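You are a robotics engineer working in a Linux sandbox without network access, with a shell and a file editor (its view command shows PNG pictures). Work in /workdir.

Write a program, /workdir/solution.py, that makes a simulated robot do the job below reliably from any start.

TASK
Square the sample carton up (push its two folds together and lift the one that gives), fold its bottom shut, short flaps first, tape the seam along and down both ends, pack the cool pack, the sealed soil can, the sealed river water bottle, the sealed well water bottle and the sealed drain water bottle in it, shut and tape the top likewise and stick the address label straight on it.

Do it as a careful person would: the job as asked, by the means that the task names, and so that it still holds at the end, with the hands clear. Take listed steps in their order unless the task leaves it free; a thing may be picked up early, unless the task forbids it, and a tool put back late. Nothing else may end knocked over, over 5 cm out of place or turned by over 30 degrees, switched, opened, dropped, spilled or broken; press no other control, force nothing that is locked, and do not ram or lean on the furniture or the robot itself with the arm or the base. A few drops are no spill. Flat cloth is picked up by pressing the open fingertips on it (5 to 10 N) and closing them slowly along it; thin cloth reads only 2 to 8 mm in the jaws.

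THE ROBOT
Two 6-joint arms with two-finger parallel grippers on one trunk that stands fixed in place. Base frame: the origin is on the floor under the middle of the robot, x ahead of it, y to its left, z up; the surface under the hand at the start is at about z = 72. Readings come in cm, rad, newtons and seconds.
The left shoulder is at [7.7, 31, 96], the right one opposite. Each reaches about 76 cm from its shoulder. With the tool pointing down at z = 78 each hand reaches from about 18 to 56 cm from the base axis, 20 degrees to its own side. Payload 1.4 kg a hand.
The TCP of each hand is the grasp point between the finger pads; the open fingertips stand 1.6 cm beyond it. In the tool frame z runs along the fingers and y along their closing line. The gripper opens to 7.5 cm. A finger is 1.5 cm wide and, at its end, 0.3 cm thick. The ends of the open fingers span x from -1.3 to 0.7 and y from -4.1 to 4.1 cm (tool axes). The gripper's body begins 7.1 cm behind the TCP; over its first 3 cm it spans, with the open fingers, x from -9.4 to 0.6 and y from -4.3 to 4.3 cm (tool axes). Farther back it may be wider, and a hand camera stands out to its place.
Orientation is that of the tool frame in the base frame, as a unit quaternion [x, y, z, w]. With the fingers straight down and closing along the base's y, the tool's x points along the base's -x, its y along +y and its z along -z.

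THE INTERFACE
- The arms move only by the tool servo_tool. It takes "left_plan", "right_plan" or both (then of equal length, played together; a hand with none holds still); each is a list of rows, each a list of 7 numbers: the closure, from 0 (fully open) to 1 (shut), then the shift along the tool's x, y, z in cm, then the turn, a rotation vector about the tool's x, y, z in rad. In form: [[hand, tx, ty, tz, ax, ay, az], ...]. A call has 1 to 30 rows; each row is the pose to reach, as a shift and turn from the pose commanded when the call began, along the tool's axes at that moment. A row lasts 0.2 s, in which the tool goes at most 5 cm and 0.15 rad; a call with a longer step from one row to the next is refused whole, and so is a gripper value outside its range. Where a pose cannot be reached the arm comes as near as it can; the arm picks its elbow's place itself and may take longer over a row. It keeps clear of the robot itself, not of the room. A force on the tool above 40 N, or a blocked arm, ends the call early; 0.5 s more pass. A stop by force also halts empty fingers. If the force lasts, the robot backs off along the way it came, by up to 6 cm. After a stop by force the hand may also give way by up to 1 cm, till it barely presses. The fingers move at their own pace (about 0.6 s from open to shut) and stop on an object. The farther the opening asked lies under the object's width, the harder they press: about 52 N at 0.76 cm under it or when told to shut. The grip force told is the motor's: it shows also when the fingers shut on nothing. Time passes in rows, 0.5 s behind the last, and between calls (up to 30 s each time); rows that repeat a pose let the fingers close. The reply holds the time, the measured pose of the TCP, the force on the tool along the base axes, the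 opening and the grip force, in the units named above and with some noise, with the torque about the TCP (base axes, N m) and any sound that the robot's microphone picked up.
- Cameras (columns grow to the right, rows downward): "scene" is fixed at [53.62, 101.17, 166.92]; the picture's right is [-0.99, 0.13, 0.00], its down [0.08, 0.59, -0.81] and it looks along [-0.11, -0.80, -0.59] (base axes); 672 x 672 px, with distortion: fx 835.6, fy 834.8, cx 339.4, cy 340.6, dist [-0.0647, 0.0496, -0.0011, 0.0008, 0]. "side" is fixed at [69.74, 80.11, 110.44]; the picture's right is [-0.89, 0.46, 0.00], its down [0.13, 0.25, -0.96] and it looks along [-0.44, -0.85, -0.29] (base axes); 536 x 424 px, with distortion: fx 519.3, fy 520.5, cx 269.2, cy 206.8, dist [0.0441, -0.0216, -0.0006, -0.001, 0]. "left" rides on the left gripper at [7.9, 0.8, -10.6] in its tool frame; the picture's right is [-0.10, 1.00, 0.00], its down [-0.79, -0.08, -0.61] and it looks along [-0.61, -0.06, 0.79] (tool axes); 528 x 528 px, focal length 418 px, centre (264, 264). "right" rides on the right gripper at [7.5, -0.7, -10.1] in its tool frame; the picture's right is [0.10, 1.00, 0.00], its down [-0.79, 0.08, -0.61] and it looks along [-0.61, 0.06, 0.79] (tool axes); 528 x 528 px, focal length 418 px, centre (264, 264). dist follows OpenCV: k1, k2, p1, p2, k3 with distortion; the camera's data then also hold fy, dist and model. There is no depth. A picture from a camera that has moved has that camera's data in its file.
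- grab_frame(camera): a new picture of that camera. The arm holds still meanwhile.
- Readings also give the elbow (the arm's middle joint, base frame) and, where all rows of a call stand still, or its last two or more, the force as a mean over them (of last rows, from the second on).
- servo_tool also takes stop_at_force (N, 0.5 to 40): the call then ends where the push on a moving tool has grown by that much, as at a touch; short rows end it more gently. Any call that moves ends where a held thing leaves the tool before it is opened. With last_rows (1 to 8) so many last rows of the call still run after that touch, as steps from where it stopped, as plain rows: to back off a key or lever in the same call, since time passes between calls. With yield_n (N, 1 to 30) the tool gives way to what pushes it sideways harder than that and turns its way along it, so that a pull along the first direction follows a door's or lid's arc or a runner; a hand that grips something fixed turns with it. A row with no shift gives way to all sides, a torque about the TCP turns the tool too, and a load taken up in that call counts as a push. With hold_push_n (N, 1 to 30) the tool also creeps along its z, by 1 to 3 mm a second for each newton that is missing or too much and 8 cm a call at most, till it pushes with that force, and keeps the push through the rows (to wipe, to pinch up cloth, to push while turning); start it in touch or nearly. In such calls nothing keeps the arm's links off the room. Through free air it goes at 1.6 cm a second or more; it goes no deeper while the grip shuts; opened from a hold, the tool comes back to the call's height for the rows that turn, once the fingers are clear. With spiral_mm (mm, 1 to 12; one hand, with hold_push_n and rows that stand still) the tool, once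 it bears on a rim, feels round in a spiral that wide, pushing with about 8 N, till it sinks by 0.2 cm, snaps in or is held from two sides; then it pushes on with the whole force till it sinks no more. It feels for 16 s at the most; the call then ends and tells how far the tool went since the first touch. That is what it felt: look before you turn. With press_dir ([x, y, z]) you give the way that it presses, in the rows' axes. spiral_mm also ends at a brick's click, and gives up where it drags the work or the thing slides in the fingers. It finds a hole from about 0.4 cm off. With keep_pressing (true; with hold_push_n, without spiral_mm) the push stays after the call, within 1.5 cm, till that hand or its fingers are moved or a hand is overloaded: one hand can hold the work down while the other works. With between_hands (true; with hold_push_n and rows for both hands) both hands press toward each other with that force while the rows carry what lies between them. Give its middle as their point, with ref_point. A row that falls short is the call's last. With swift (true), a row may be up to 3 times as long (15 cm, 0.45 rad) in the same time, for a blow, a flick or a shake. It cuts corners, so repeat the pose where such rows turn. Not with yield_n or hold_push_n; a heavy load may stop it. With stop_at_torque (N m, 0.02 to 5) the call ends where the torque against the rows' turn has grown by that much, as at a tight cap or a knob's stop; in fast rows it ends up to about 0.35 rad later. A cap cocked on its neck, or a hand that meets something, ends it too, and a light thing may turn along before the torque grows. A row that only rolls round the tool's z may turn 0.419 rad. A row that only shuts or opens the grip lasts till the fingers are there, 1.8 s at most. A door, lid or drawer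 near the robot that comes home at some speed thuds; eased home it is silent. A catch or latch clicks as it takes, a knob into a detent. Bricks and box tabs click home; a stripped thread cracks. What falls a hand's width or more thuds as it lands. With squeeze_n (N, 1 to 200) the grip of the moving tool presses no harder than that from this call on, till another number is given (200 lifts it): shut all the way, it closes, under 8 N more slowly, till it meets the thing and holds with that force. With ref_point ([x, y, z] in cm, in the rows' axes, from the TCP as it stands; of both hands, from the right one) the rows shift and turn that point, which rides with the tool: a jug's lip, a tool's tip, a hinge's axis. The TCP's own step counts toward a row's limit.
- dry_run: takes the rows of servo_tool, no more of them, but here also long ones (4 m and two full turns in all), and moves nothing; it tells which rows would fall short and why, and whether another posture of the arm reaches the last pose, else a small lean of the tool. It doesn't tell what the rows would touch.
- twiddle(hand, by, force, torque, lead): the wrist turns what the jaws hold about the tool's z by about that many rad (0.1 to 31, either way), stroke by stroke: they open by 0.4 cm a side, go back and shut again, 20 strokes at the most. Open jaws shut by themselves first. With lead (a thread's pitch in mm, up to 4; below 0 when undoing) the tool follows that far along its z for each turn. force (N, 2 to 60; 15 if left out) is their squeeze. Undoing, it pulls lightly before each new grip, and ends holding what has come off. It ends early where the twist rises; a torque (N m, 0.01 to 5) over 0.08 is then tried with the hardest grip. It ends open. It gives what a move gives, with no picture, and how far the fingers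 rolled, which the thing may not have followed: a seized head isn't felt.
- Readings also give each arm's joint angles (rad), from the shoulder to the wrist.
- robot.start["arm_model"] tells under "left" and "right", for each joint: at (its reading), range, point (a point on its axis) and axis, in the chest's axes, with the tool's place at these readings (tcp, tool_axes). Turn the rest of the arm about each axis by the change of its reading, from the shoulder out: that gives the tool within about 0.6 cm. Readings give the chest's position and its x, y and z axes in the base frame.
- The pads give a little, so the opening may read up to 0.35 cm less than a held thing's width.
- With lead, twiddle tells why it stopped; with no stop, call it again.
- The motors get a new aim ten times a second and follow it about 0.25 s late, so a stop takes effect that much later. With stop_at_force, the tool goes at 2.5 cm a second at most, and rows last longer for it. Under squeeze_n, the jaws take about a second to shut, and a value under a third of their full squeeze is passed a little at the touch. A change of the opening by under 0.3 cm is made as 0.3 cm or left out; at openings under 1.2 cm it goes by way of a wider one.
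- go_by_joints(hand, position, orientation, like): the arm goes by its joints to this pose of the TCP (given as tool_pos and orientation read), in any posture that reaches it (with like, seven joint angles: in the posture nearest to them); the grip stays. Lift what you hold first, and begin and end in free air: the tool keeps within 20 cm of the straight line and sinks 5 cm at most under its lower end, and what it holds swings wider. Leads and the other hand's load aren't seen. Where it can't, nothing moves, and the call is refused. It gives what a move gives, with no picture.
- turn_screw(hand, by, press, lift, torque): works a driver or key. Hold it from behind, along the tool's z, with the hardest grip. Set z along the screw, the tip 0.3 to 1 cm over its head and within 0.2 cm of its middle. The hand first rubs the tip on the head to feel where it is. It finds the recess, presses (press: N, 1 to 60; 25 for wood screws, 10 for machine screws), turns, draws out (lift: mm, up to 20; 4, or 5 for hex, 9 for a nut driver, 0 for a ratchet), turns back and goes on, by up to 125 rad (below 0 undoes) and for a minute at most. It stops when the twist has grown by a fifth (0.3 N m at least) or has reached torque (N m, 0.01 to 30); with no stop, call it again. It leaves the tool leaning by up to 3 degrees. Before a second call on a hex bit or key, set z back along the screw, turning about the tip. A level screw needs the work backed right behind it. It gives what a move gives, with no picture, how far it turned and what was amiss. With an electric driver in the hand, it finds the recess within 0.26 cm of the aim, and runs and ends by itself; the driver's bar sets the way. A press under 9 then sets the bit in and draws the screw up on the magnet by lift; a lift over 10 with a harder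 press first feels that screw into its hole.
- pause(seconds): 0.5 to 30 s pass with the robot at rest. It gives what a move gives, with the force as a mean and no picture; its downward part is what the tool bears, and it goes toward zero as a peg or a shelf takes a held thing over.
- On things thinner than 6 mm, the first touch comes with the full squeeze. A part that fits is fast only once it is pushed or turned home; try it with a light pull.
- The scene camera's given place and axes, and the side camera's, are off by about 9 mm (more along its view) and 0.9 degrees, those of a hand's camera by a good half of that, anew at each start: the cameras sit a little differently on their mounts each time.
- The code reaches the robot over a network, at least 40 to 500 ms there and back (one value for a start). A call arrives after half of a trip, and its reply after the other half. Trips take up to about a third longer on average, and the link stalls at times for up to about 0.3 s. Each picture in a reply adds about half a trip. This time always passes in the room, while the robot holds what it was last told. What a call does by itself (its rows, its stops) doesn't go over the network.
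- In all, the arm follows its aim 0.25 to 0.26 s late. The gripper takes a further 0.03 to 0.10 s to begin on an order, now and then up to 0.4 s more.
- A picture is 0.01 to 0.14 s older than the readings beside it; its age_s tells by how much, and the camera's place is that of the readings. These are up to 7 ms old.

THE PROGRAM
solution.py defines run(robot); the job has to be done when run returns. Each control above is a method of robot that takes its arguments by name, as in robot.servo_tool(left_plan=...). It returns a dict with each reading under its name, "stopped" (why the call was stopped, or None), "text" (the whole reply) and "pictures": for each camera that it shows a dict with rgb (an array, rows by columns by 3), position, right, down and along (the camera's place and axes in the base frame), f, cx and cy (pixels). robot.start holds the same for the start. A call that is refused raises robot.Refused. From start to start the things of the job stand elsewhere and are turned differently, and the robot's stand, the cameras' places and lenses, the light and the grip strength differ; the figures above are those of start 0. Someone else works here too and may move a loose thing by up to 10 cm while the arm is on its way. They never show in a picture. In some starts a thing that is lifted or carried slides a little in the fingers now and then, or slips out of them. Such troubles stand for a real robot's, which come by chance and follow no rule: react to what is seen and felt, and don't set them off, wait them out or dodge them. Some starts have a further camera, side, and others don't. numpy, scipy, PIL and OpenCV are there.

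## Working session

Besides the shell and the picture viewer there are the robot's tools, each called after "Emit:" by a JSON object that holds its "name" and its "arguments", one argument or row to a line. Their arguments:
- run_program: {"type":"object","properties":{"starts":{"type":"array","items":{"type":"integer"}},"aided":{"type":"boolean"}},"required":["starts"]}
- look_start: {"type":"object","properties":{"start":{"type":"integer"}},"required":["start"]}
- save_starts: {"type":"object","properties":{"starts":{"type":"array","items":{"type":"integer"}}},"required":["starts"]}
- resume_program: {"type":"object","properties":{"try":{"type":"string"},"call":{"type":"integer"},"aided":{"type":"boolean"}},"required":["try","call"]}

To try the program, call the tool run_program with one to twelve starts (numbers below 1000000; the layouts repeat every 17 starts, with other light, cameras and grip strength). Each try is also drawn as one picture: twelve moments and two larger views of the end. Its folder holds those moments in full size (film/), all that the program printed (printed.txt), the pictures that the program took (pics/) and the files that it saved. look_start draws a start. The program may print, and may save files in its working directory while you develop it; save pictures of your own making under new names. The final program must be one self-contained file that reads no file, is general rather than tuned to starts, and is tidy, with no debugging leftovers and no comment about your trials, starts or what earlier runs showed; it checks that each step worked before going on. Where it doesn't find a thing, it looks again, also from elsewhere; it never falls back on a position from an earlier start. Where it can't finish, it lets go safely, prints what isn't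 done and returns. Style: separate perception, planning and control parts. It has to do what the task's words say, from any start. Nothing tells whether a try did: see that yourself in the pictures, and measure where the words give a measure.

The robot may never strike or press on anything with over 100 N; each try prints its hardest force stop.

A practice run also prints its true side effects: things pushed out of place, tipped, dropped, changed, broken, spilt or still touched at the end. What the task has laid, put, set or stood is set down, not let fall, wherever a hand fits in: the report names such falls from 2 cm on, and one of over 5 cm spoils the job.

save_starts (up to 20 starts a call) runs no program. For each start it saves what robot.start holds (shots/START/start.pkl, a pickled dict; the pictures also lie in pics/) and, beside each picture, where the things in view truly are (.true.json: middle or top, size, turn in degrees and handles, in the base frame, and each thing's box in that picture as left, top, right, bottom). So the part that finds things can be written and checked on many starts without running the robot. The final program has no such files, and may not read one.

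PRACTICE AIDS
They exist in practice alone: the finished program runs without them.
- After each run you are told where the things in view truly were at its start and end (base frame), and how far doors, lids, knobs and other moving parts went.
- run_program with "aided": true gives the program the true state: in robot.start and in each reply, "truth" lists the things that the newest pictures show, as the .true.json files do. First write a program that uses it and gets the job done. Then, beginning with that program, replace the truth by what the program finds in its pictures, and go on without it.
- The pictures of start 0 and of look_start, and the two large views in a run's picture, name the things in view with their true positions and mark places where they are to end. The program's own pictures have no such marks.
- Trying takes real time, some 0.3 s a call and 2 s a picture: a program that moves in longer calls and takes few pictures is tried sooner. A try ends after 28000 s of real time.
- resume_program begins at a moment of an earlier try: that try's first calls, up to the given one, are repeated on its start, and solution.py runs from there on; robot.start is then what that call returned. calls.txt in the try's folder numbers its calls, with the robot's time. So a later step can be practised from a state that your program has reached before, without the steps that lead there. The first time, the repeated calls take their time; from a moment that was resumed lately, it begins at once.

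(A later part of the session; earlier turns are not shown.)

```bash
cd /workdir; cat src/c_control.py src/g_layout.py src/g_gun.py
```

```text
# =====================================================================================================
# Control
# =====================================================================================================

CREEP = 0.25                             # cm in a row: slow enough to touch hard things gently
NO_SPHERES = np.zeros((0, 4))


class Stopped(Setback):
    """The robot ended a move early."""


class Load:
    """What a hand holds: its weight, its centre and covering spheres, in the tool frame."""

    def __init__(self, weight=0.0, centre=ZERO, spheres=NO_SPHERES):
        self.weight, self.centre, self.spheres = weight, centre, spheres

    def wrench(self, rot):
        force = self.weight * Z + 0 * rot[..., 0]
        return np.concatenate([force, np.cross(rot @ self.centre / 100, force)], -1)


class Hands:
    """Moves both hands to true poses, allowing for the arms' offsets, softness and friction."""

    ROW_SHIFT, ROW_TURN, CALL_ROWS = 4.5, 0.14, 30

    def __init__(self, robot):
        self.robot, self.reading = robot, robot.start
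        self.arms = {hand: Arm(hand) for hand in HANDS}
        self.loads = {hand: Load() for hand in HANDS}
        self.drag = {hand: np.zeros(6) for hand in HANDS}       # -1..1: which way each joint last moved
        self.droop = {hand: np.zeros(6) for hand in HANDS}      # how far the joints rest off their command
        self.command = {hand: self.read_pose(hand) for hand in HANDS}
        self.targets = {hand: Target(*self.command[hand], FULL_GAP) for hand in HANDS}
        self.adrift = set()                                     # hands whose command is not exactly known
        self.sounds = ''

    def call(self, name, **arguments):
        try:
            reply = getattr(self.robot, name)(**arguments)
        except self.robot.Refused as refusal:
            raise Setback(f'{name} was refused: {refusal}') from None
        if 'left_tool_pos' in reply:
            self.reading = reply
        self.sounds += reply['text']
        return reply

    # ---- readings

    def read_pose(self, hand):
        rot = Rotation.from_quat(self.reading[hand + '_orientation']).as_matrix()
        return np.array(self.reading[hand + '_tool_pos'], float), rot

    def read_joints(self, hand):
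        return self.arms[hand].solve(*self.read_pose(hand))[0]

    def wrench(self, hand):
        target = self.targets[hand]
        return target.wrench + self.loads[hand].wrench(target.rot)

    def joints(self, hand):
        q = self.read_joints(hand)
        return q + self.arms[hand].bending(q, self.wrench(hand), self.drag[hand])

    def pose(self, hand):
        """Where the hand truly is."""
        return Target(*self.arms[hand].pose(self.joints(hand)), self.gap(hand))

    def gap(self, hand):
        return float(self.reading[hand + '_finger_gap'])

    def lag(self, hand, offset=TIP):
        """How far a point of the tool has stayed off its target."""
        return self.pose(hand).point(offset) - self.targets[hand].point(offset)

    def spheres(self, hand):
        """Centres and radii that cover an arm and its load."""
        pose, held = self.pose(hand), self.loads[hand].spheres
        centres = self.arms[hand].spheres(self.joints(hand), self.gap(hand))
        return np.vstack([centres, pose.pos + held[:, :3] @ pose.rot.T]), np.r_[WIDE_RADII, held[:, 3]]

    def heard(self, word):
        return word in self.sounds

    # ---- moves

    def adopt(self, hand):
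        """Take the present pose as the hand's target."""
        pose = self.pose(hand)
        self.targets[hand] = Target(pose.pos, pose.rot, self.targets[hand].gap)

    def anchor(self, hand):
        """In free air: rows are relative, so after a stop the command is given once as an absolute pose."""
        if hand in self.adrift:
            pos, rot = self.command[hand]
            with suppress(Setback):
                self.call('go_by_joints', hand=hand, position=pos.tolist(), like=list(self.reading[hand + '_joint angles']),
                          orientation=Rotation.from_matrix(rot).as_quat().tolist())
                self.adrift.remove(hand)

    def move(self, speed=2.0, turn_rate=7.0, ramp=1.0, rest=1, options=None, **ways):
        """Go straight through each hand's way points, the hands in step.

        speed, turn_rate and ramp bound the cm, degrees and newtons of change in one row.
        """
        ways = {hand: way if isinstance(way, list) else [way] for hand, way in ways.items()}
        now = {hand: self.targets[hand] for hand in ways}
        paths = {hand: [] for hand in ways}
        for index in range(max(map(len, ways.values()))):
            ahead, rows = {}, 1
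            for hand, way in ways.items():
                a, b = now[hand], way[min(index, len(way) - 1)]
                if not b.wrench.any() and not self.loads[hand].weight:
                    b = self.arms[hand].within_reach(b)
                ahead[hand] = b if b.gap is not None else b.opened(a.gap)
                rows = max(rows, norm(b.pos - a.pos) / speed, norm(b.wrench[:3] - a.wrench[:3]) / ramp,
                           math.degrees(norm(to_rotvec(a.rot.T @ b.rot))) / turn_rate)
            rows = math.ceil(rows - 1e-6)
            for hand in ways:
                paths[hand] += [now[hand].toward(ahead[hand], (row + 1) / rows) for row in range(rows)]
            now = ahead
        self.play({hand: path + path[-1:] * rest for hand, path in paths.items()}, options)

    def follow(self, hand, postures, gap, pace=1.0):
        """Go through postures, straight in joint space."""
        arm, path, self.droop[hand] = self.arms[hand], [], np.zeros(6)
        for a, b in zip(postures, postures[1:]):
            line = arm.pose(np.linspace(a, b, 8))[0]
            rows = math.ceil(max(np.abs(b - a).max() / 0.11, norm(np.diff(line, axis=0)).sum() / 3.5, 1) / pace)
            path += [Target(*arm.pose(a + (b - a) * min(1, row / rows)), gap) for row in range(1, rows + 2)]
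        self.play({hand: path + path[-1:]})

    def grip(self, hand, gap, rest=2, **options):
        self.play({hand: [self.targets[hand].opened(gap)] * (1 + rest)}, options)

    def bear_down(self, hand, force):
        """Press down where the hand is, but not so hard that the robot takes the arm's giving for a jam."""
        arm, target = self.arms[hand], self.targets[hand].slack().shifted(self.lag(hand) * (X + Y))
        q = arm.solve(target.pos, target.rot)[0]
        give = norm(arm.pose(q + arm.torques(q, target.pushing(-Z).wrench) / STIFFNESS)[0] - target.pos)
        for share in (1, 0.85, 0.7):
            with suppress(Stopped):
                return self.move(**{hand: target.pushing(-share * min(force, 9.6 / give) * Z)})
        raise Setback('the hand cannot bear down')

    def relax(self, *hands):
        """Let the hands' push fade."""
        self.move(**{hand: self.targets[hand].slack() for hand in hands})

    def settle(self, *hands, within=0.5):
        """In free air: learn how far the joints rest off their targets and make up for it."""
        off = [hand for hand in hands if norm(self.lag(hand)) > within]
        for hand in off:
            target = self.targets[hand]
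            error = self.arms[hand].solve(target.pos, target.rot)[0] - self.joints(hand)
            error[np.abs(error) < 0.004] = 0
            self.droop[hand] = np.clip(self.droop[hand] + 0.85 * error, -0.035, 0.035)
            self.drag[hand] = np.where(error, np.sign(error), self.drag[hand])
        if off:
            self.move(**{hand: self.targets[hand] for hand in off})

    def descend(self, hand, *way):
        """Come down to a target that lies close over something hard."""
        self.move(1.2, **{hand: [*way[:-1], way[-1].raised(1.4)]})
        self.settle(hand, within=0.4)
        self.move(CREEP, **{hand: way[-1]})

    def skim(self, hand, start, way):
        """Go a level way in short steps, keeping the height closely, till something holds the hand back."""
        trim = 0.0
        for distance in np.arange(0, norm(way), 0.6):
            self.move(CREEP, **{hand: start.shifted(distance * unit(way) + trim * Z)})
            if self.lag(hand) @ unit(way) < -0.7:
                return
            trim -= 0.7 * (self.lag(hand)[2] + trim)
        raise Setback('nothing was felt')

    def commands(self, hand, path):
        """The poses to ask for so that the soft arm comes to the path's targets."""
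        arm, path = self.arms[hand], [self.targets[hand]] + path
        rots = np.array([target.rot for target in path])
        q, leeway = arm.solve(np.array([target.pos for target in path]), rots)
        if leeway.min() < min(leeway[0], 0) - 0.15:
            raise Setback('a way is out of reach')
        wrench = np.array([target.wrench for target in path]) + self.loads[hand].wrench(rots)
        drags = [self.drag[hand]]
        for step in np.diff(q, axis=0):
            drags.append(np.clip(drags[-1] + step / math.radians(0.4), -1, 1))
        self.drag[hand], drags = drags[-1], np.array(drags)
        q += arm.torques(q, wrench) / STIFFNESS + STICTION * drags + self.droop[hand] - arm.bending(q, wrench, drags)
        return list(zip(*arm.pose(np.clip(q[1:], JOINT_LOW + 0.01, JOINT_HIGH - 0.01))))

    def play(self, paths, options=None):
        """Send each hand's targets as rows; a row is split where its command would step too far."""
        wanted = {hand: self.commands(hand, path) for hand, path in paths.items()}
        now, rows = {hand: self.command[hand] for hand in paths}, []
        for index in range(len(next(iter(paths.values())))):
            steps = {hand: (wanted[hand][index][0] - pos, to_rotvec(rot.T @ wanted[hand][index][1]))
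                     for hand, (pos, rot) in now.items()}
            parts = math.ceil(max(1, *(max(norm(shift) / self.ROW_SHIFT, norm(twist) / self.ROW_TURN)
                                       for shift, twist in steps.values())))
            for share in np.arange(1, parts + 1) / parts:
                rows.append({hand: (pos + share * steps[hand][0], rot @ from_rotvec(share * steps[hand][1]),
                                    paths[hand][index]) for hand, (pos, rot) in now.items()})
            now = {hand: wanted[hand][index] for hand in paths}
        for first in range(0, len(rows), self.CALL_ROWS):
            self.send(rows[first:first + self.CALL_ROWS], options or {})

    def send(self, rows, options):
        plans = {}
        for hand in rows[0]:
            origin, axes = self.command[hand]
            plans[hand + '_plan'] = [
                [float(np.clip(1 - target.gap / FULL_GAP, 0, 1)), *((pos - origin) @ axes).tolist(),
                 *to_rotvec(axes.T @ rot).tolist()] for pos, rot, target in (row[hand] for row in rows)]
        reply = self.call('servo_tool', **plans, **options)
        for hand, (pos, rot, target) in rows[-1].items():
            self.command[hand], self.targets[hand] = (pos, rot), target
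        trouble = reply['stopped'] or next((key for key in reply if 'out of reach' in key), None)
        if trouble:
            for hand in HANDS if reply['stopped'] else rows[-1]:
                self.command[hand] = self.read_pose(hand)
                self.adopt(hand)
                self.adrift.add(hand)
            raise Stopped(trouble)


# ---- where to work

DRIFT = -1.5, 0.9                        # how far squaring up pushes the carton, along u and v
BERTH = 2.0                              # the further room that the moving carton gets from the items


def as_spheres(points, radius=0.0):
    return np.c_[points, np.full(len(points), radius)]


def room_for(spheres, solids):
    return float(clearance(spheres[:, :3], spheres[:, 3], solids))


def in_the_way(world, zone):
    return [item for item in world.items if room_for(zone, item.solids()) < 1.1]


def all_but_flap(box, side):
    return [panel for index, panel in enumerate(box.panels()) if index != 2 * SIDES.index(side) + 1]


def box_steps(box):
    """The motions at a standing box, each with what it has to keep clear of."""
    steps = [(motion, {}) for motion in (SKI_ON, *ROLL_LONG.values(), *SHUT_LONG.values())]
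    steps += [(TAPE_SEAM, {'held': HELD_GUN.spheres})]
    for hand in HANDS:
        steps += [(FOLD_SHORT[hand], {'work': all_but_flap(box, END[hand])}), (BACK_WALL[hand], {'work': box.panels()})]
    return steps


def plan_holding(world, arms, work):
    """Where both hands can hold the tube square, near the work place, and how much room they have there."""
    box, fixtures, floor = Box(HOME, 90), world.fixtures(), patch((-12, 12), (-8.4, 8.4), 3.0, 2.6)
    swings = grid((0, -8, -16, -24, -32), (0, -3))
    places = [work.moved(shift - HALF_LENGTH, yaw=swing).moved(HALF_LENGTH) for swing, shift in swings]
    rooms = np.min([motion.rate(arms[motion.hand], box, fixtures, places)[1]
                    for motion in (*HOLD_SQUARE.values(), FOLD_SHORT[LEFT])]
                   + [[min(world.table.inset(place.world(floor)).min() + 1, clearance(place.world(floor), 0.0, fixtures))
                       for place in places]], 0)
    best = (np.minimum(rooms, 2.5) + swings @ [0.03, 0.08]).argmax()
    return places[best], rooms[best]


def plan_work(world, arms):
    """Places for folding and taping, best first, each with its merit and the spheres it needs free."""
    fixtures = world.fixtures()
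    foot, floor = patch((-12, 12), (-8.4, 8.4), 3.0, 2.6), patch((-12.5, 12.5), (-12.5, 9), 3.0, 2.6)
    places = [Place(*numbers) for numbers in grid(np.arange(38, 55, 2), np.arange(-28, 5, 2), (-38, -45, -52, -60))]
    places = [place for place in places if world.table.inset(place.world(floor)).min() > 0
              and clearance(place.world(floor), 0.0, fixtures) > 1.5
              and clearance(place.world(foot), 0.0, world.gun.solids(world.gun_home)) > -0.8]
    box, rooms = Box(HOME, 90), np.full(len(places), 3.0)
    turning = [(motion, {'work': swing_of(box)}) for motion in TURN_OVER.values()]
    for subject, steps in ((box.upright(), [(REACH_IN, {})] + box_steps(box.upright())), (box, box_steps(box) + turning),
                           ((after_swing(HOME), box.upright()), [(RAISE_BOX[RIGHT], {})])):
        for motion, conditions in steps:
            if places:
                rooms = np.minimum(rooms, motion.rate(arms[motion.hand], subject, fixtures, places, **conditions)[1])
                places, rooms = [place for place, room in zip(places, rooms) if room > -1], rooms[rooms > -1]
    plans = []
    for place, room in zip(places, rooms):
        for taped in (box.at(place), box.at(place).upright()):
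            room = min(room, PIN_DOWN.rate(arms[LEFT], taped, fixtures, other=taping_spheres(arms[RIGHT], taped))[1][0])
        holding, room_there = plan_holding(world, arms, place)
        room = min(room, room_there)
        zone = np.vstack([as_spheres(place.world(floor), BERTH), as_spheres(holding.world(foot), BERTH), TURN_OVER[LEFT].sweep(box.at(place), (0, 22, 0)),
                          TURN_OVER[RIGHT].sweep(box.at(place), (50, 45, 30))])
        plans.append((min(room, 2) + 0.2 * room - 0.4 * len(in_the_way(world, zone)), place, zone))
    return sorted(plans, key=lambda plan: -plan[0])


def slide_path(world, goal):
    """Places for the flat carton on its way to a goal, or None."""
    start, outline = world.carton.place.moved(8), border((-19.6, 19.6), (-FLAT_SIDE, FLAT_SIDE), 0.6)
    end, best = goal.moved(8), (0.1, None)
    for early, bulge in itertools.product((1, 2, 0.5), (ZERO, 5 * start.v, -5 * start.v, -5 * start.u)):
        middles = [Place(*(start.toward(end, share).origin + 4 * share * (1 - share) * bulge)[:2],
                         start.toward(end, share ** early).yaw) for share in np.linspace(0, 1, 9)]
        rooms = clearance(np.array([middle.world(outline) for middle in middles]), 0.0, world.fixtures() + TRUNK)
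        room = min(1.5, (rooms + np.linspace(1, 0, 9) ** 4)[1:].min())
        if room > best[0] + 0.2 and world.table.inset(np.array([middle.origin for middle in middles])).min() > 5:
            best = room, [middle.moved(-8) for middle in middles]
    return best[1]


def plan_slide(world, arms, places, solids):
    """The ways of two fingertips, far apart, that press on the flat carton and lead it through these places."""
    spots = grid(np.arange(-9, 27, 7), (-10.5, 0, 10.5), [1.0])
    tips, styles = np.stack([place.world(spots) for place in places], 1), grid((0, 30, -30), (70, 55, 88, 104), (0, 60, -60))
    spot, rooms, rots, spheres = np.arange(len(spots)).repeat(3), {}, {}, {}
    for hand, arm in arms.items():
        head, dip, roll = styles.T[:, None, :, None]
        rot = aim(bearing(tips - arm.base)[:, None] + head, dip, roll)
        room = ease(arm, (tips[:, None] - rot @ TIP)[:, :, ::2], rot[:, :, ::2], 0, solids).min(-1)
        merit = np.minimum(room, 3) - np.linspace(0, 0.3, len(styles))
        style = (merit.reshape(len(spots), 3, -1).argmax(-1) + np.arange(3) * len(styles) // 3).ravel()
        rots[hand], rooms[hand] = rot[spot, style], np.minimum(room[spot, style], world.table.inset(tips).min(1)[spot])
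        spheres[hand] = arm.spheres(arm.solve(tips[spot] - rots[hand] @ TIP, rots[hand])[0][:, ::4])
    room, span = np.minimum(rooms[LEFT][:, None], rooms[RIGHT]), norm(spots[spot][:, None] - spots[spot])
    left, right = np.nonzero((room > 0.3) & (span > 12))
    room = np.minimum(room[left, right], separation(spheres[LEFT][left], WIDE_RADII, spheres[RIGHT][right], WIDE_RADII).min(-1) - 2)
    if not np.any(room > 0.3):
        return None
    best = np.where(room > 0.3, np.minimum(room, 2.5) + np.minimum(span[left, right], 26) / 6, 0).argmax()
    return {hand: [Target.tip(tip, rot, 0) for tip, rot in zip(tips[spot[index]], rots[hand][index])]
            for hand, index in ((LEFT, left[best]), (RIGHT, right[best]))}


def tube_sweep(lying, standing):
    """Points of the tube on its way from lying to standing."""
    corners = lying.place.local(np.vstack(lying.pieces())) - FLAT_SIDE * Y
    corners = np.vstack([corners, (corners[:, None] + corners[::5]).reshape(-1, 3)[::7] / 2])
    stages = [(lying, 0, 0), (lying, 24, 0)] + carry_stages(lying, standing)
    points = np.vstack([box.place.world(corners @ spin(0, math.radians(tilt)) + FLAT_SIDE * Y) + height * Z
                        for box, tilt, height in stages + [(stages[-1][0], 90, 0)]])
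    return np.maximum(points, [-np.inf, -np.inf, TABLE_Z + 2])


def plan_raising(arms, lying, place, solids):
    """How to stand the lying tube up at a place: the room, the hand, its style and the standing tube."""
    best = (-np.inf,)
    for twist in (0, -15, 12, -30):
        standing = Box(place.moved(yaw=twist), lying.shear)
        room = min(3, clearance(tube_sweep(lying, standing), 0.0, solids + TRUNK) + 1,
                   *(Motion(hand, lambda box: [pinch_end(box, hand).opened(5).backed(off) for off in (0, PINCH_HOVER)])
                     .rate(arms[hand], standing, solids)[1][0] for hand in HANDS))
        for hand in HANDS:
            (style,), (ease_of_arm,) = RAISE_BOX[hand].rate(arms[hand], (lying, standing), solids)
            if min(room, ease_of_arm) > best[0] + 0.2:
                best = min(room, ease_of_arm), hand, style, standing
    return best


def raising_zone(lying, hand, style, standing, berth=BERTH):
    return np.vstack([as_spheres(tube_sweep(lying, standing), berth), FORK_FLAP[hand].sweep(lying, style)])


def plan_squaring(world, arms, work, zone):
    """The place for squaring the carton up, with its merit and all spheres that have to be free."""
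    fixtures, sheet = world.fixtures(), patch(FLAT_ENDS, (-FLAT_SIDE, FLAT_SIDE), 0.6, 3.0)
    tips = np.array([[FLAT_ENDS[0] - 3, 0, 0], [FLAT_ENDS[1] + 3, 0, 0], [0, FLAT_SIDE, 0]])
    for step in (1, 0.5):                                           # where places are scarce, they are sought closer
        places = [world.carton.place] + [Place(*numbers).moved(-8) for numbers in grid(
            np.arange(28, 54, 1.5 * step), np.arange(-32, 16, 2 * step), np.arange(-135, -44, 6 * step))]
        places = [place for place in places if world.table.inset(place.world(tips)).min() > 2
                  and world.table.inset(place.world(sheet)).min() > -6 and place.world(sheet)[:, 0].min() > 16.5
                  and clearance(place.world(sheet), 0.0, fixtures) > 0.8]
        if len(places) > 200:
            break
    if not places:
        return None
    ratings = [motion.rate(arms[motion.hand], HOME, fixtures, places) for motion in (STOP_FOLD, LIFT_FOLD)]
    rooms = np.minimum(np.minimum(ratings[0][1], ratings[1][1]), np.maximum(
        *(FORK_FLAP[hand].rate(arms[hand], Box(HOME.moved(*DRIFT), TUBE_SHEAR, True), fixtures, places)[1] for hand in HANDS)))

    def merit(place, room, spheres):
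        return (min(room, 2) + 0.2 * min(room, 3) - 0.4 * len(in_the_way(world, spheres))
                - place.distance(work) / 60 + 0.4 * (place is world.carton.place))

    plans = []
    for index in np.flatnonzero(rooms > -0.6):
        place = places[index]
        spheres = np.vstack([zone, as_spheres(place.moved(*DRIFT).world(sheet), BERTH), STOP_FOLD.sweep(place, ratings[0][0][index]),
                             LIFT_FOLD.sweep(place, ratings[1][0][index])])
        plans.append((merit(place, rooms[index], spheres), place, rooms[index], spheres))
    best, (holding, _) = None, plan_holding(world, arms, work)
    for bound, place, room, spheres in sorted(plans, key=lambda plan: -plan[0])[:40]:
        if best and best[0] >= bound:
            break
        lying = Box(place.moved(*DRIFT), TUBE_SHEAR, True)
        raising, hand, style, standing = plan_raising(arms, lying, holding, fixtures)
        path = slide_path(world, place) if raising > -0.6 else None
        if path and plan_slide(world, arms, path[:5], fixtures) and plan_slide(world, arms, path[4:], fixtures):
            spheres = np.vstack([spheres, raising_zone(lying, hand, style, standing),
                                 *(as_spheres(stop.world(sheet), BERTH / 2) for stop in path[1:])])
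            if not best or merit(place, min(room, raising), spheres) > best[0]:
                best = merit(place, min(room, raising), spheres), place, spheres
    return best


def plan_layout(world, arms):
    """Where to square up, where to work, and the spheres that the items have to be clear of."""
    tried, best = [], None
    for merit, work, zone in plan_work(world, arms):
        if len(tried) < (2 if best else 6) and all(work.distance(other) > 4 for other in tried):
            tried.append(work)
            squaring = plan_squaring(world, arms, work, zone)
            if squaring and (not best or merit + squaring[0] > best[0]):
                best = merit + squaring[0], squaring[1], work, squaring[2]
    if not best:
        raise Setback('no room to work in')
    return best[1:]




def plan_labelling(world, arms):
    """The dip at the feeder and the hold on the label that leave the most room, there and at the box."""
    box, feeder = world.carton, world.feeder

    def way(_, dip, hold):
        return peel_label(feeder.place, dip, *hold) + lay_label(box, *hold)

    motion = Motion(LEFT, way, (28, 20, 36), LABEL_HOLDS, awkward=lambda dip, hold: hold[0] != 0)
    (style,), (room,) = motion.rate(arms[LEFT], None, world.solids(box, feeder), work=box.solids() + feeder.solids())
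    return style, room


# ---- shifting the tape gun

WORK_AREA = np.array([45, -8, TABLE_Z])


def room_at_gun(arm, hold, places, solids, lifts=(0, 6), **conditions):
    """The room for the hand that holds the gun at these places, and over them."""
    rots = np.array([place.rot for place in places])
    pos = np.array([place.origin for place in places]) + rots @ (hold.pos + GUN_MID * Z)
    return np.min([ease(arm, pos + lift * Z, rots @ hold.rot, hold.gap, solids, **conditions) for lift in lifts], 0)


def room_to_lift(arm, places, solids):
    """The room for taking the gun as it is held for taping."""
    return np.minimum(room_at_gun(arm, GUN_GRIP, places, solids, (0,)),
                      room_at_gun(arm, GUN_GRIP, places, solids, (4, 9, 14), held=HELD_GUN.spheres))


def gun_spheres(places):
    return np.array([place.world(GUN_SPHERES[:, :3] + GUN_MID * Z) for place in places])


def gun_fits(world, places):
    """Whether the gun may lie at these places: on the table, and no nearer to anything than it is."""
    rooms = clearance(gun_spheres([world.gun.place, *places]), GUN_SPHERES[:, 3], world.solids(world.gun))
    plate = np.array([place.world([[-3, -2, 0], [-3, 2, 0], [12, -4, 0], [4, 4, 0]]) for place in places])
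    return (rooms[1:] > min(1.8, rooms[0] - 0.2)) & (world.table.inset(plate).min(-1) > 0)


def off_work(places):
    return norm(gun_spheres(places) - WORK_AREA).min(-1)


def misplacement(place, home):
    """1 where a thing begins to be out of place."""
    return max(place.distance(home) / 5, abs(wrap(place.yaw - home.yaw)) / 30)


class GunLattice:
    """The places to which the gun might be slid, in even steps from where it lies."""

    STEP, COUNTS = np.array([1.5, 1.5, 7.5]), (14, 14, 14)

    def __init__(self, world, arm):
        self.arm, self.home, self.solids = arm, world.gun_home, world.solids(world.gun)
        steps = grid(*(np.arange(-count, count + 1) for count in self.COUNTS))
        places = [Place(*numbers) for numbers in world.gun.place.numbers + steps * self.STEP]
        here = ~steps.any(1)
        kept = here | (gun_fits(world, places) & [place.distance(self.home) < 19 for place in places])
        self.places, self.start = list(itertools.compress(places, kept)), np.flatnonzero(here[kept])[0]
        self.index = np.where(kept, np.cumsum(kept) - 1, -1).reshape(2 * np.array(self.COUNTS) + 1)
        self.misplacement = np.array([misplacement(place, self.home) for place in self.places])

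    def neighbours(self):
        """For each kind of step: its length, the places that it leads from, and those that it leads to."""
        framed = np.pad(self.index, 1, constant_values=-1)
        for step in grid(*[(-1, 0, 1)] * 3).astype(int):
            other = np.roll(framed, step, (0, 1, 2))
            both = (framed >= 0) & (other >= 0)
            if step.any():
                yield norm(step), framed[both], other[both]

    def readiness(self):
        """The merits of the places for taking the gun as taping needs it: near its own, and off the work area."""
        rooms = room_to_lift(self.arm, self.places, self.solids)
        worst = rooms.copy()
        for length, here, there in self.neighbours():
            if length == 1:
                worst[here] = np.minimum(worst[here], rooms[there])
        rooms, off = np.minimum(0.7 * rooms + 0.3 * np.maximum(worst, -3), 2.2), off_work(self.places)
        return np.where((rooms > -0.4) & (off > 20), 1.5 * rooms + np.minimum(off, 30) / 4 - self.misplacement, -np.inf)

    def plan_shift(self, merits, slippery=()):
        """The first hold on the easiest way to the best place, and the places through which it slides the gun."""
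        def strain(room):
            return np.where(room > -1.2, np.maximum(0, 1.5 - room) ** 2, np.inf)

        count, steps, links = len(self.places), list(self.neighbours()), []
        for layer, hold in enumerate(GUN_HOLDS, 1):
            low, high = (room_at_gun(self.arm, hold, self.places, self.solids, (lift,)) for lift in (0, 6))
            free, sliding = np.arange(count), 0.04 + 0.03 * strain(low)
            taking = 0.8 + 0.015 * layer + 0.1 * strain(np.minimum(low, high)) + slippery.count(hold)
            links.append((taking, free, free + layer * count))
            links += [(length * (sliding[here] + sliding[there]) / 2, here + layer * count, there + layer * count)
                      for length, here, there in steps]
        cost, here, there = map(np.concatenate, zip(*links))
        able = np.isfinite(cost)
        graph = csr_matrix((cost[able], (here[able], there[able])), shape=[count * (1 + len(GUN_HOLDS))] * 2)
        costs, before = dijkstra(graph, directed=False, indices=self.start, return_predecessors=True)
        merits = np.where(np.arange(count) == self.start, -np.inf, merits - costs[:count])
        if merits.max() == -np.inf:
            raise Setback('no way to shift the tape gun')
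        way = [merits.argmax()]
        while way[0] != self.start:
            way.insert(0, before[way[0]])
        leg = list(itertools.takewhile(lambda node: node >= count, way[1:]))
        return GUN_HOLDS[leg[0] // count - 1], [self.places[node % count] for node in leg]
```

```bash
cd /workdir; cat src/z_job.py src/n_tape.py src/m_fold.py
```

```text
class Job(Labeller):
    """The whole job. Each step goes by what was last seen, so that it can be begun again after a setback."""

    TRIES = 4

    def __init__(self, robot):
        super().__init__(robot)
        self.flat_place, self.steps_done = None, 0

    def steps(self):
        return [('find everything on the table', self.survey),
                ('make room', self.make_room),
                ('square the carton up', self.open_carton),
                ('stand it up', self.stand_up),
                ('fold the short bottom flaps', self.fold_shorts),
                ('fold the long bottom flaps', self.fold_longs),
                ('tape the bottom', self.seal),
                ('turn the box over', self.turn_over),
                ('pack the samples', self.fill_box),
                ('fold the short top flaps', self.fold_shorts),
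                ('fold the long top flaps', self.fold_longs),
                ('tape the top', self.seal),
                ('take the label', self.take_label),
                ('stick the label on', self.stick_label),
                ('put the tape gun back', self.return_gun)]

    def make_room(self):
        """Lay the gun ready, choose where to work and clear that space."""
        self.stage_gun()
        self.flat_place, self.work, self.zone = plan_layout(self.world, self.arms)
        self.clear(self.zone)
        self.park(*HANDS)

    def fill_box(self):
        self.zone = NO_SPHERES
        self.pack()

    def let_go(self):
        """Come out of whatever the hands were doing, put down what they hold, and park."""
        hands, world, carton = self.hands, self.world, self.world.carton
        with suppress(Setback):
            hands.relax(*HANDS)
        if self.holds_gun() and hands.gap(RIGHT) < 1:
            self.lose_gun()
        if carton is not world.flat:
            world.carton = carton.at(angles=[0] * 4)                # flaps may spring up
        try:
            for hand in (RIGHT, LEFT):
                self.withdraw(hand)
            if self.holds_gun():
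                self.park(LEFT)
                self.lay_gun()
            elif any(load.weight for load in hands.loads.values()):
                self.regain(self.carry)
            self.park(*HANDS)
        finally:
            world.carton = carton

    def take_step(self, name, step):
        """Returns whether the step has worked, at once or after setbacks."""
        for attempt in range(self.TRIES):
            try:
                if attempt:
                    self.let_go()
                if attempt and self.steps_done:
                    self.find_carton()
                if self.steps_done > 1:
                    self.check_things()
                    self.clear(self.zone)
                if self.steps_done > 7 and self.world.label_waiting and attempt < 2:
                    self.centre_box()
                step()
                return True
            except Setback as setback:
                print(f'Setback while trying to {name}: {setback}')
        return False

    def run(self):
        for name, step in self.steps()[self.steps_done:]:
            if not self.take_step(name, step):
                break
            self.steps_done += 1
        with suppress(Setback):
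            self.let_go()
            if self.world.gun_home and misplacement(self.world.gun.place, self.world.gun_home) > 0.9:
                self.return_gun()
        with suppress(Setback):
            self.let_go()
        left = [name for name, _ in self.steps()[self.steps_done:]]
        print('Not done: ' + '; '.join(left) if left else 'The carton is packed, taped and labelled.')


def run(robot):
    Job(robot).run()


class Taper(Folder):
    """Handling the tape gun, and taping a seam."""

    WALL_FORCE, TOP_FORCE = 6.0, 7.5
    SILENCE = 2.7                        # tape that is being laid is heard at least once in so many cm
    line = steer = 0.0                   # where the roller is to run, across the seam, and the aim that keeps it there
    firmness = 1.0                       # how much harder than usual the roller has to be pressed
    heard_at = None                      # where the roller was when the tape was last heard
    slippery = ()                        # the holds that the gun has slipped from
    taped = False                        # a whole strip is laid, and not yet inspected

    def find_gun(self):
        self.find(self.world.gun)
        self.park(LEFT)

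    def grasp_gun(self, hold):
        hands, gun = self.hands, self.world.gun
        self.travel(RIGHT, on_gun(gun.place, hold).raised(6.5))
        gun.place = self.confirm(gun, RIGHT)
        grip = on_gun(gun.place, hold)
        hands.descend(RIGHT, grip.raised(4), grip)
        hands.grip(RIGHT, 0)
        if abs(hold.gap - 2.2 - hands.gap(RIGHT)) > 0.5:
            raise Setback('the tape gun is not in the fingers')
        return grip.opened(0)

    def release_gun(self, hold, place):
        self.world.gun.place = place
        self.hands.grip(RIGHT, hold.gap)
        self.hands.move(1.5, right=on_gun(place, hold).raised(7))

    def shift_gun(self, lattice, merits):
        """Slide the gun, with one hold, toward the place of most merit."""
        hold, path = lattice.plan_shift(merits, self.slippery)
        self.slippery += (hold,)
        self.grasp_gun(hold)
        self.hands.move(0.8, 3, right=[on_gun(place, hold).opened(0) for place in path])
        self.hands.settle(RIGHT, within=0.4)
        if self.hands.gap(RIGHT) > hold.gap - 2.7:
            self.slippery = self.slippery[:-1]
        self.release_gun(hold, path[-1])
        self.find_gun()

    def stage_gun(self):
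        """Slide the gun to where the hand can take it as taping needs it. Returns whether it lies there."""
        world, arm = self.world, self.arms[RIGHT]
        self.find_gun()
        world.gun_home = world.gun_home or world.gun.place
        for shifts, least in enumerate((0.6, 0.3, 0, -0.3, -0.6)):
            ready = room_to_lift(arm, [world.gun.place], world.solids(world.gun))[0] > least
            if ready and (shifts or self.work or off_work([world.gun.place]) > 24):
                return True
            lattice = GunLattice(world, arm)
            merits = lattice.readiness()
            if merits.max() == -np.inf or shifts == 4:
                break
            self.shift_gun(lattice, merits)
        return False

    def return_gun(self):
        """Slide the gun back to its own place."""
        world = self.world
        self.find_gun()
        for limit in (0.45, 0.65, 0.7, 0.75):
            if misplacement(world.gun.place, world.gun_home) > limit:
                lattice = GunLattice(world, self.arms[RIGHT])
                self.shift_gun(lattice, -3 * lattice.misplacement - 20 * np.maximum(0, lattice.misplacement - 0.45))
        if misplacement(world.gun.place, world.gun_home) > 0.9:
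            raise Setback('the tape gun is not back in its place')

    def take_gun(self):
        grip = self.grasp_gun(GUN_GRIP)
        self.hands.loads[RIGHT] = HELD_GUN
        self.hands.move(1.0, right=[grip.raised(height) for height in (0.5, 13)])

    def holds_gun(self):
        return self.hands.loads[RIGHT].weight == HELD_GUN.weight

    def lose_gun(self):
        """The gun has slipped out: expect it under the place where it was."""
        pose = self.hands.pose(RIGHT)
        self.world.gun.place = Place(*pose.point(in_hand(GUN_GRIP, ZERO))[:2], bearing((pose.rot @ GUN_GRIP.rot.T)[:, 0]))
        self.hands.loads[RIGHT] = Load()

    def lay_gun(self):
        hands, place = self.hands, self.world.gun.place
        grip = on_gun(place, GUN_GRIP).opened(0)
        self.travel(RIGHT, grip.raised(13), without=(self.world.gun,))
        hands.move(1.2, right=grip.raised(2.5))
        hands.move(CREEP, right=[grip, grip.raised(-0.3).pushing(-HELD_GUN.weight * Z, at=HELD_GUN.centre)])
        hands.loads[RIGHT] = Load()
        hands.targets[RIGHT] = hands.targets[RIGHT].slack()
        self.release_gun(GUN_GRIP, place)

    def roll(self, *stops, speed=0.45):
        """Lead the roller through (u, height, force) stops, steering it along its line. Returns its true u and height."""
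        hands, box = self.hands, self.world.carton
        hands.sounds = ''
        hands.move(speed, 2.5, right=[roller_at(box, u, height, self.firmness * force, *lean).shifted(
            (self.line + self.steer) * box.place.v) for u, height, force, *lean in stops])
        u, v, height = box.place.local(hands.pose(RIGHT).point(HELD_ROLLER)) - box.top * Z
        off = np.hypot(u - stops[-1][0], height - stops[-1][1])
        if abs(v - self.line) > 3 or off > 4.5:
            raise Setback('the roller has left the seam')
        self.steer += (0.7 if off < 2 else 0.3) * (self.line - v)
        if hands.heard('rip'):
            self.heard_at = np.array([u, height])
        return u, height

    def seek(self, first, *stops):
        """The tape takes only under a firm push close to the seam: go over some stops again till it is heard."""
        line, self.firmness = self.line, 1.42
        for aside in (0, 1.1, -1.1, 2.2, -2.2):
            self.line = line + aside
            self.roll(first)
            self.heard_at = None
            for stop in stops:
                reached = self.roll(stop)
            if self.heard_at is not None:
                return reached
        raise Setback('the tape does not take')

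    def lay(self, stops):
        """Roll the strip on through stops, listening to it. Returns the roller's last u and height."""
        for index, stop in enumerate(stops):
            reached = self.roll(stop)
            if index > 1 and norm(reached - self.heard_at) > self.SILENCE:
                reached = self.seek(*stops[max(0, index - 3):index + 1])
            if self.hands.heard('snap'):
                raise Setback('the tape has torn')
        return reached

    def roll_up_right_end(self):
        """Start the strip on the right wall and bring it over the edge. Returns the roller's place on the top."""
        push, self.line, self.steer, self.firmness, self.heard_at = -self.WALL_FORCE * X, 0.0, 0.0, 1.0, None
        off, on = (ROLLER_U + 1, -TAPE_DOWN, ZERO), (ROLLER_U, -TAPE_DOWN, push)
        self.roll(off)
        wall, _ = self.roll((ROLLER_U, -TAPE_DOWN, ZERO), on, speed=CREEP)
        if abs(wall - ROLLER_U) > 2:
            raise Setback('the carton gave way to the roller')
        if self.heard_at is None:
            self.seek(off, on, on)
        self.lay([(wall, height, push) for height in np.linspace(-TAPE_DOWN + 0.4, -1, 3)])
        self.firmness = 1.0
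        self.roll((wall, -0.2, push / 2))
        for height in np.arange(0.8, 3.5, 0.5):
            if self.roll((wall, height, push / 2.5))[0] < wall - 1.5:
                return self.roll((wall - 2.2, height, ZERO), (wall - 2.2, ROLLER_RADIUS, -self.TOP_FORCE * Z))
        raise Setback('the roller did not get over the edge')

    def roll_down_left_end(self, top):
        """Bring the strip over the left edge and down the wall, and tip the gun till its blade cuts."""
        push, level, self.firmness = self.WALL_FORCE * X, top - ROLLER_RADIUS, 1.0
        for u in np.arange(-END_U + 1, -END_U - 4, -0.6):
            if self.roll((u, top, -self.WALL_FORCE * Z))[1] < top - 0.7:
                break
        self.roll((-ROLLER_U - 0.4, level - 2.3, ZERO))
        wall, _ = self.roll((-ROLLER_U, level - 2.3, push), speed=CREEP)
        if self.hands.heard('snap'):
            raise Setback('the tape has torn')
        wall, _ = self.lay([(wall, level - depth, push) for depth in np.linspace(2, TAPE_DOWN - 0.4, 3)])
        end, sounds = level - TAPE_DOWN, ''
        for lean in np.arange(END_LEAN, CUT_LEAN - 7, -4):
            self.roll((wall, end, push, lean))
            sounds += self.hands.sounds
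            if sounds.rfind('snap') > sounds.rfind('rip'):
                return self.roll((wall, end, ZERO, lean), (wall - 3, end, ZERO, lean), speed=1)
        raise Setback('the tape was not cut')

    def tape_seam(self):
        """With the flaps held shut: run the tape up the right end, along the seam and down the left end."""
        hands, box, press = self.hands, self.world.carton, -self.TOP_FORCE * Z
        holder = hands.targets[LEFT].slack()
        above, pin = self.way(PIN_DOWN, box, other=taping_spheres(self.arms[RIGHT], box))
        self.travel(RIGHT, roller_at(box, ROLLER_U + 4, -TAPE_DOWN), without=(self.world.gun,))
        edge, top = self.roll_up_right_end()
        self.lay([(u, top, press - 0.7 * X) for u in np.linspace(edge - 1, HANDOVER_U, 5)])
        self.roll((HANDOVER_U, top, 1.3 * press))
        hands.move(1.2, left=[holder, holder.raised(4), above, pin.raised(1.5)])
        hands.move(CREEP, left=[pin, pin.pushing(-3 * Z)])
        if hands.lag(LEFT)[2] < -1.2:
            raise Setback('the carton is not under the finger')
        hands.bear_down(LEFT, hold_force(box))
        _, top = self.lay([(u, top, press) for u in np.linspace(HANDOVER_U, -END_U + 2, 11)])
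        self.roll_down_left_end(top)
        hands.move(1.2, left=[pin, above, above.raised(5)])
        self.park(LEFT)
        hands.move(1.5, right=hands.targets[RIGHT].raised(TAPE_DOWN + 5))

    def looks_shut(self, *hands):
        shut = self.world.carton = self.world.carton.at(angles=[90] * 4)
        box = self.find_box(2, 4, hands, or_else=shut.sprung())
        if min(box.angles[FAR_SIDE], box.angles[NEAR_SIDE]) > 76:
            self.world.carton = box.at(angles=[90] * 4)
        return self.world.carton is not box

    def seal(self):
        """Shut the long flaps and tape them; then see that they stay shut by themselves."""
        if not self.taped:
            if not self.stage_gun():
                raise Setback('the tape gun cannot be taken')
            self.shut_longs()
            if not self.looks_shut(RIGHT):
                raise Setback('a long flap has slipped from under the fingers')
            self.take_gun()
            self.tape_seam()
            self.taped = True
            self.lay_gun()
        self.park(*HANDS)
        shut, self.taped = self.looks_shut(*HANDS), False
        if not shut:
            raise Setback('the tape does not hold')


def hold_force(box):
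    """What keeps the flaps shut and the box in its place; a packed box helps with its weight."""
    return 16.0 if box.on_flaps else 12.5


def crease_force(bent):
    """About what the fingertips need to bend a short flap so far from its rest."""
    return min(4.5, 0.16 * bent)


class Folder(Erector):
    """Folding the upper flaps shut, the short ones first."""

    SET = 0.53                           # the share of a fold that a crease keeps
    HALF_SHUT, BEGUN = 44, 16            # from these angles on a short and a long flap count as folded

    def bend(self, hand, steps, holder):
        """Push a flap through (target, way to push, expected force) steps while the other hand holds against it."""
        hands, extra = self.hands, 0.0
        for target, push, force in steps:
            force = np.clip(force + extra, 0, 7.5) * push
            hands.move(1.0, ramp=1.5, **{hand: target.pushing(force), OTHER[hand]: holder.pushing(force * [-0.8, -0.8, 0])})
            extra -= hands.lag(hand) @ push

    def start_left_flap(self):
        """Begin the left short flap out of the pinch; leaning in, it keeps the tube square."""
        hands, box = self.hands, self.world.carton
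        holder = pinch_end(box, RIGHT)
        self.bend(LEFT, [(*in_fork(box, angle), crease_force(angle)) for angle in (10, 22, 34, 46, 58, 70)], holder)
        hands.move(1.0, left=leave_fork(box), right=holder)
        box.angles[LEFT_END] = 70 * self.SET

    def back_up(self, hand):
        """Set the fingertips against an end wall."""
        box = self.world.carton
        way = self.way(BACK_WALL[hand], box, work=box.panels())
        self.travel(hand, way[0])
        self.hands.move(1.0, **{hand: way[1]})
        return way

    def fold_short(self, hand, holder):
        """Fold a short flap well beyond shut, so that it stays half shut."""
        hands, box, side = self.hands, self.world.carton, END[hand]
        style = self.style(FOLD_SHORT[hand], box, work=all_but_flap(box, side))
        rest, deepest = box.angles[side], 118 if box.on_flaps else 103

        def at(angle):
            return on_short_flap(box, hand, angle, *style)

        self.travel(hand, at(rest - 22)[0].raised(8))
        hands.move(**{hand: at(rest - 22)[0]})
        angles = np.linspace(rest + 8, deepest, 2 + int((deepest - rest) / 17))
        self.bend(hand, [(*at(angle), crease_force(angle - rest)) for angle in angles], holder)
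        away = [at(angle)[0] for angle in (85, 55)]
        hands.move(1.2, ramp=1.5, **{hand: away + [away[-1].raised(8)], OTHER[hand]: holder})
        box.angles[side] = deepest * self.SET

    def fold_backed(self, hand):
        way = self.back_up(OTHER[hand])
        self.fold_short(hand, way[1])
        self.hands.move(**{OTHER[hand]: way[0]})

    def fold_first_short(self):
        """Square the standing tube, fold its left flap and lead it by the right one to the work place."""
        self.hold_square()
        hands, box = self.hands, self.world.carton
        self.start_left_flap()
        self.fold_short(LEFT, pinch_end(box, RIGHT))
        self.world.carton = box.at(self.work)
        holder = pinch_end(self.world.carton, RIGHT)
        hands.move(0.8, 3, rest=2, right=[pinch_end(box.at(box.place.toward(self.work, 0.5)), RIGHT), holder])
        hands.grip(RIGHT, 3)
        hands.move(right=holder.opened(3).raised(7))

    def fold_shorts(self):
        """Fold each short flap that still stands."""
        world = self.world
        if world.carton.on_flaps and max(world.carton.angles[side] for side in END.values()) < 22:
            self.fold_first_short()
            self.find_box(6, 8)
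        for hand in HANDS * 2:
            if world.carton.angles[END[hand]] < self.HALF_SHUT:
                self.fold_backed(hand)
                self.find_box(4 if world.carton.on_flaps else 1, 10)
        if min(world.carton.angles[side] for side in END.values()) < self.HALF_SHUT:
            raise Setback('a short flap does not stay folded')

    def pinch_long(self, side):
        """Take a long flap by its left end. Returns the hand's target at any angle of that flap."""
        hands, box = self.hands, self.world.carton
        (dip,), rest = self.style(ROLL_LONG[side], box, other=hands.spheres(RIGHT)), box.angles[side]
        outside = on_long_flap(box, side, rest, dip, -3.5).opened(4.5)
        self.travel(LEFT, outside)
        hands.move(1.2, left=on_long_flap(box, side, rest, dip).opened(4.5))
        hands.grip(LEFT, 0)
        if hands.gap(LEFT) < 0.12:
            raise Setback('a long flap is not in the fingers')

        def at(angle, inward=2.5):
            moment = np.interp(angle - rest, (0, 15, 30), (0.1, 0.33, 0.38)) * np.cross(Z, heading(box.place.yaw + side))
            return on_long_flap(box, side, angle, dip, inward).pushing(-4 * Z, -moment)
        return at

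    def finish_long(self, side, at, start):
        """Roll a pinched long flap on from this angle, and let it go."""
        hands, fold = self.hands, long_folds(self.world.carton)[side]
        hands.move(1.0, 4.5, rest=2, left=[at(angle) for angle in np.linspace(start, fold, 4)])
        rest = fold * self.SET
        hands.move(1.0, 5, ramp=1.5, left=at(rest).slack())
        hands.grip(LEFT, 2.6)
        hands.move(1.2, left=at(rest, -4).slack().opened(2.6))
        self.world.carton.angles[side] = rest

    def trap_shorts(self, side):
        """Hold both short flaps down and trap them under a long flap."""
        hands, box = self.hands, self.world.carton
        above, down = self.way(SKI_ON, box, other=swept_by(self.arms[LEFT], self.way(ROLL_LONG[side], box)))
        self.park(LEFT)
        self.travel(RIGHT, above)
        hands.move(1.0, ramp=1.2, right=[down.raised(5), down.raised(2).pushing(-4 * Z, at=SKI)])
        hands.move(CREEP, rest=2, right=down.pushing(-7.5 * Z, at=SKI))
        force = np.clip(7.5 + 2.5 * hands.lag(RIGHT, SKI)[2], 4, 13)
        hands.move(right=down.pushing(-force * Z, at=SKI))
        box.angles[LEFT_END] = box.angles[RIGHT_END] = 88
        at = self.pinch_long(side)
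        hands.move(1.0, 4.5, left=[at(angle) for angle in (15, 30, 48)])
        hands.move(1.2, right=[down.raised(4), above.raised(2)])
        self.finish_long(side, at, 52)

    def fold_longs(self):
        """Fold both long flaps so far that they lean in over the short ones."""
        first, second = long_folds(self.world.carton)
        if self.world.carton.angles[first] < self.BEGUN:
            self.fold_shorts()
            self.trap_shorts(first)
        if self.world.carton.angles[second] < self.BEGUN:
            self.park(RIGHT)
            self.finish_long(second, self.pinch_long(second), 15)
        if min(self.find_box(2, 10).angles[side] for side in (first, second)) < self.BEGUN:
            raise Setback('a long flap does not stay folded')

    def shut_longs(self):
        """Press both long flaps down; then the left hand alone holds them, a finger on each."""
        hands, box, sides = self.hands, self.world.carton, {LEFT: FAR_SIDE, RIGHT: NEAR_SIDE}
        styles = {hand: self.style(SHUT_LONG[hand], box) for hand in HANDS}

        def on(hand, angle, force=0.0):
            target, push = over_long_flap(box, sides[hand], angle, *styles[hand])
            return target.pushing(force * (push - OUTWARD[hand] * cos(angle) * box.place.u), at=finger(1, target.gap))

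        rests = {hand: box.angles[side] for hand, side in sides.items()}
        stops = (0.08, 0.5), (0.38, 3), (0.65, 5.5), (0.84, 6.5), (1, 7)
        self.approach(**{hand: on(hand, max(18, rest - 25)).raised(5) for hand, rest in rests.items()})
        self.confirm_box(*HANDS)
        hands.move(**{hand: on(hand, max(18, rest - 25)) for hand, rest in rests.items()})
        hands.move(0.7 if min(rests.values()) < 70 else CREEP, **{
            hand: [on(hand, rest + share * (89 - rest), force) for share, force in stops] for hand, rest in rests.items()})
        if max(norm(hands.lag(hand)) for hand in HANDS) > 2.6:
            raise Setback('a long flap does not shut')
        hands.bear_down(LEFT, hold_force(box))
        hands.move(1.2, right=[on(RIGHT, 90), on(RIGHT, 90).backed(8)])
        box.angles = dict.fromkeys(SIDES, 90.0)
```

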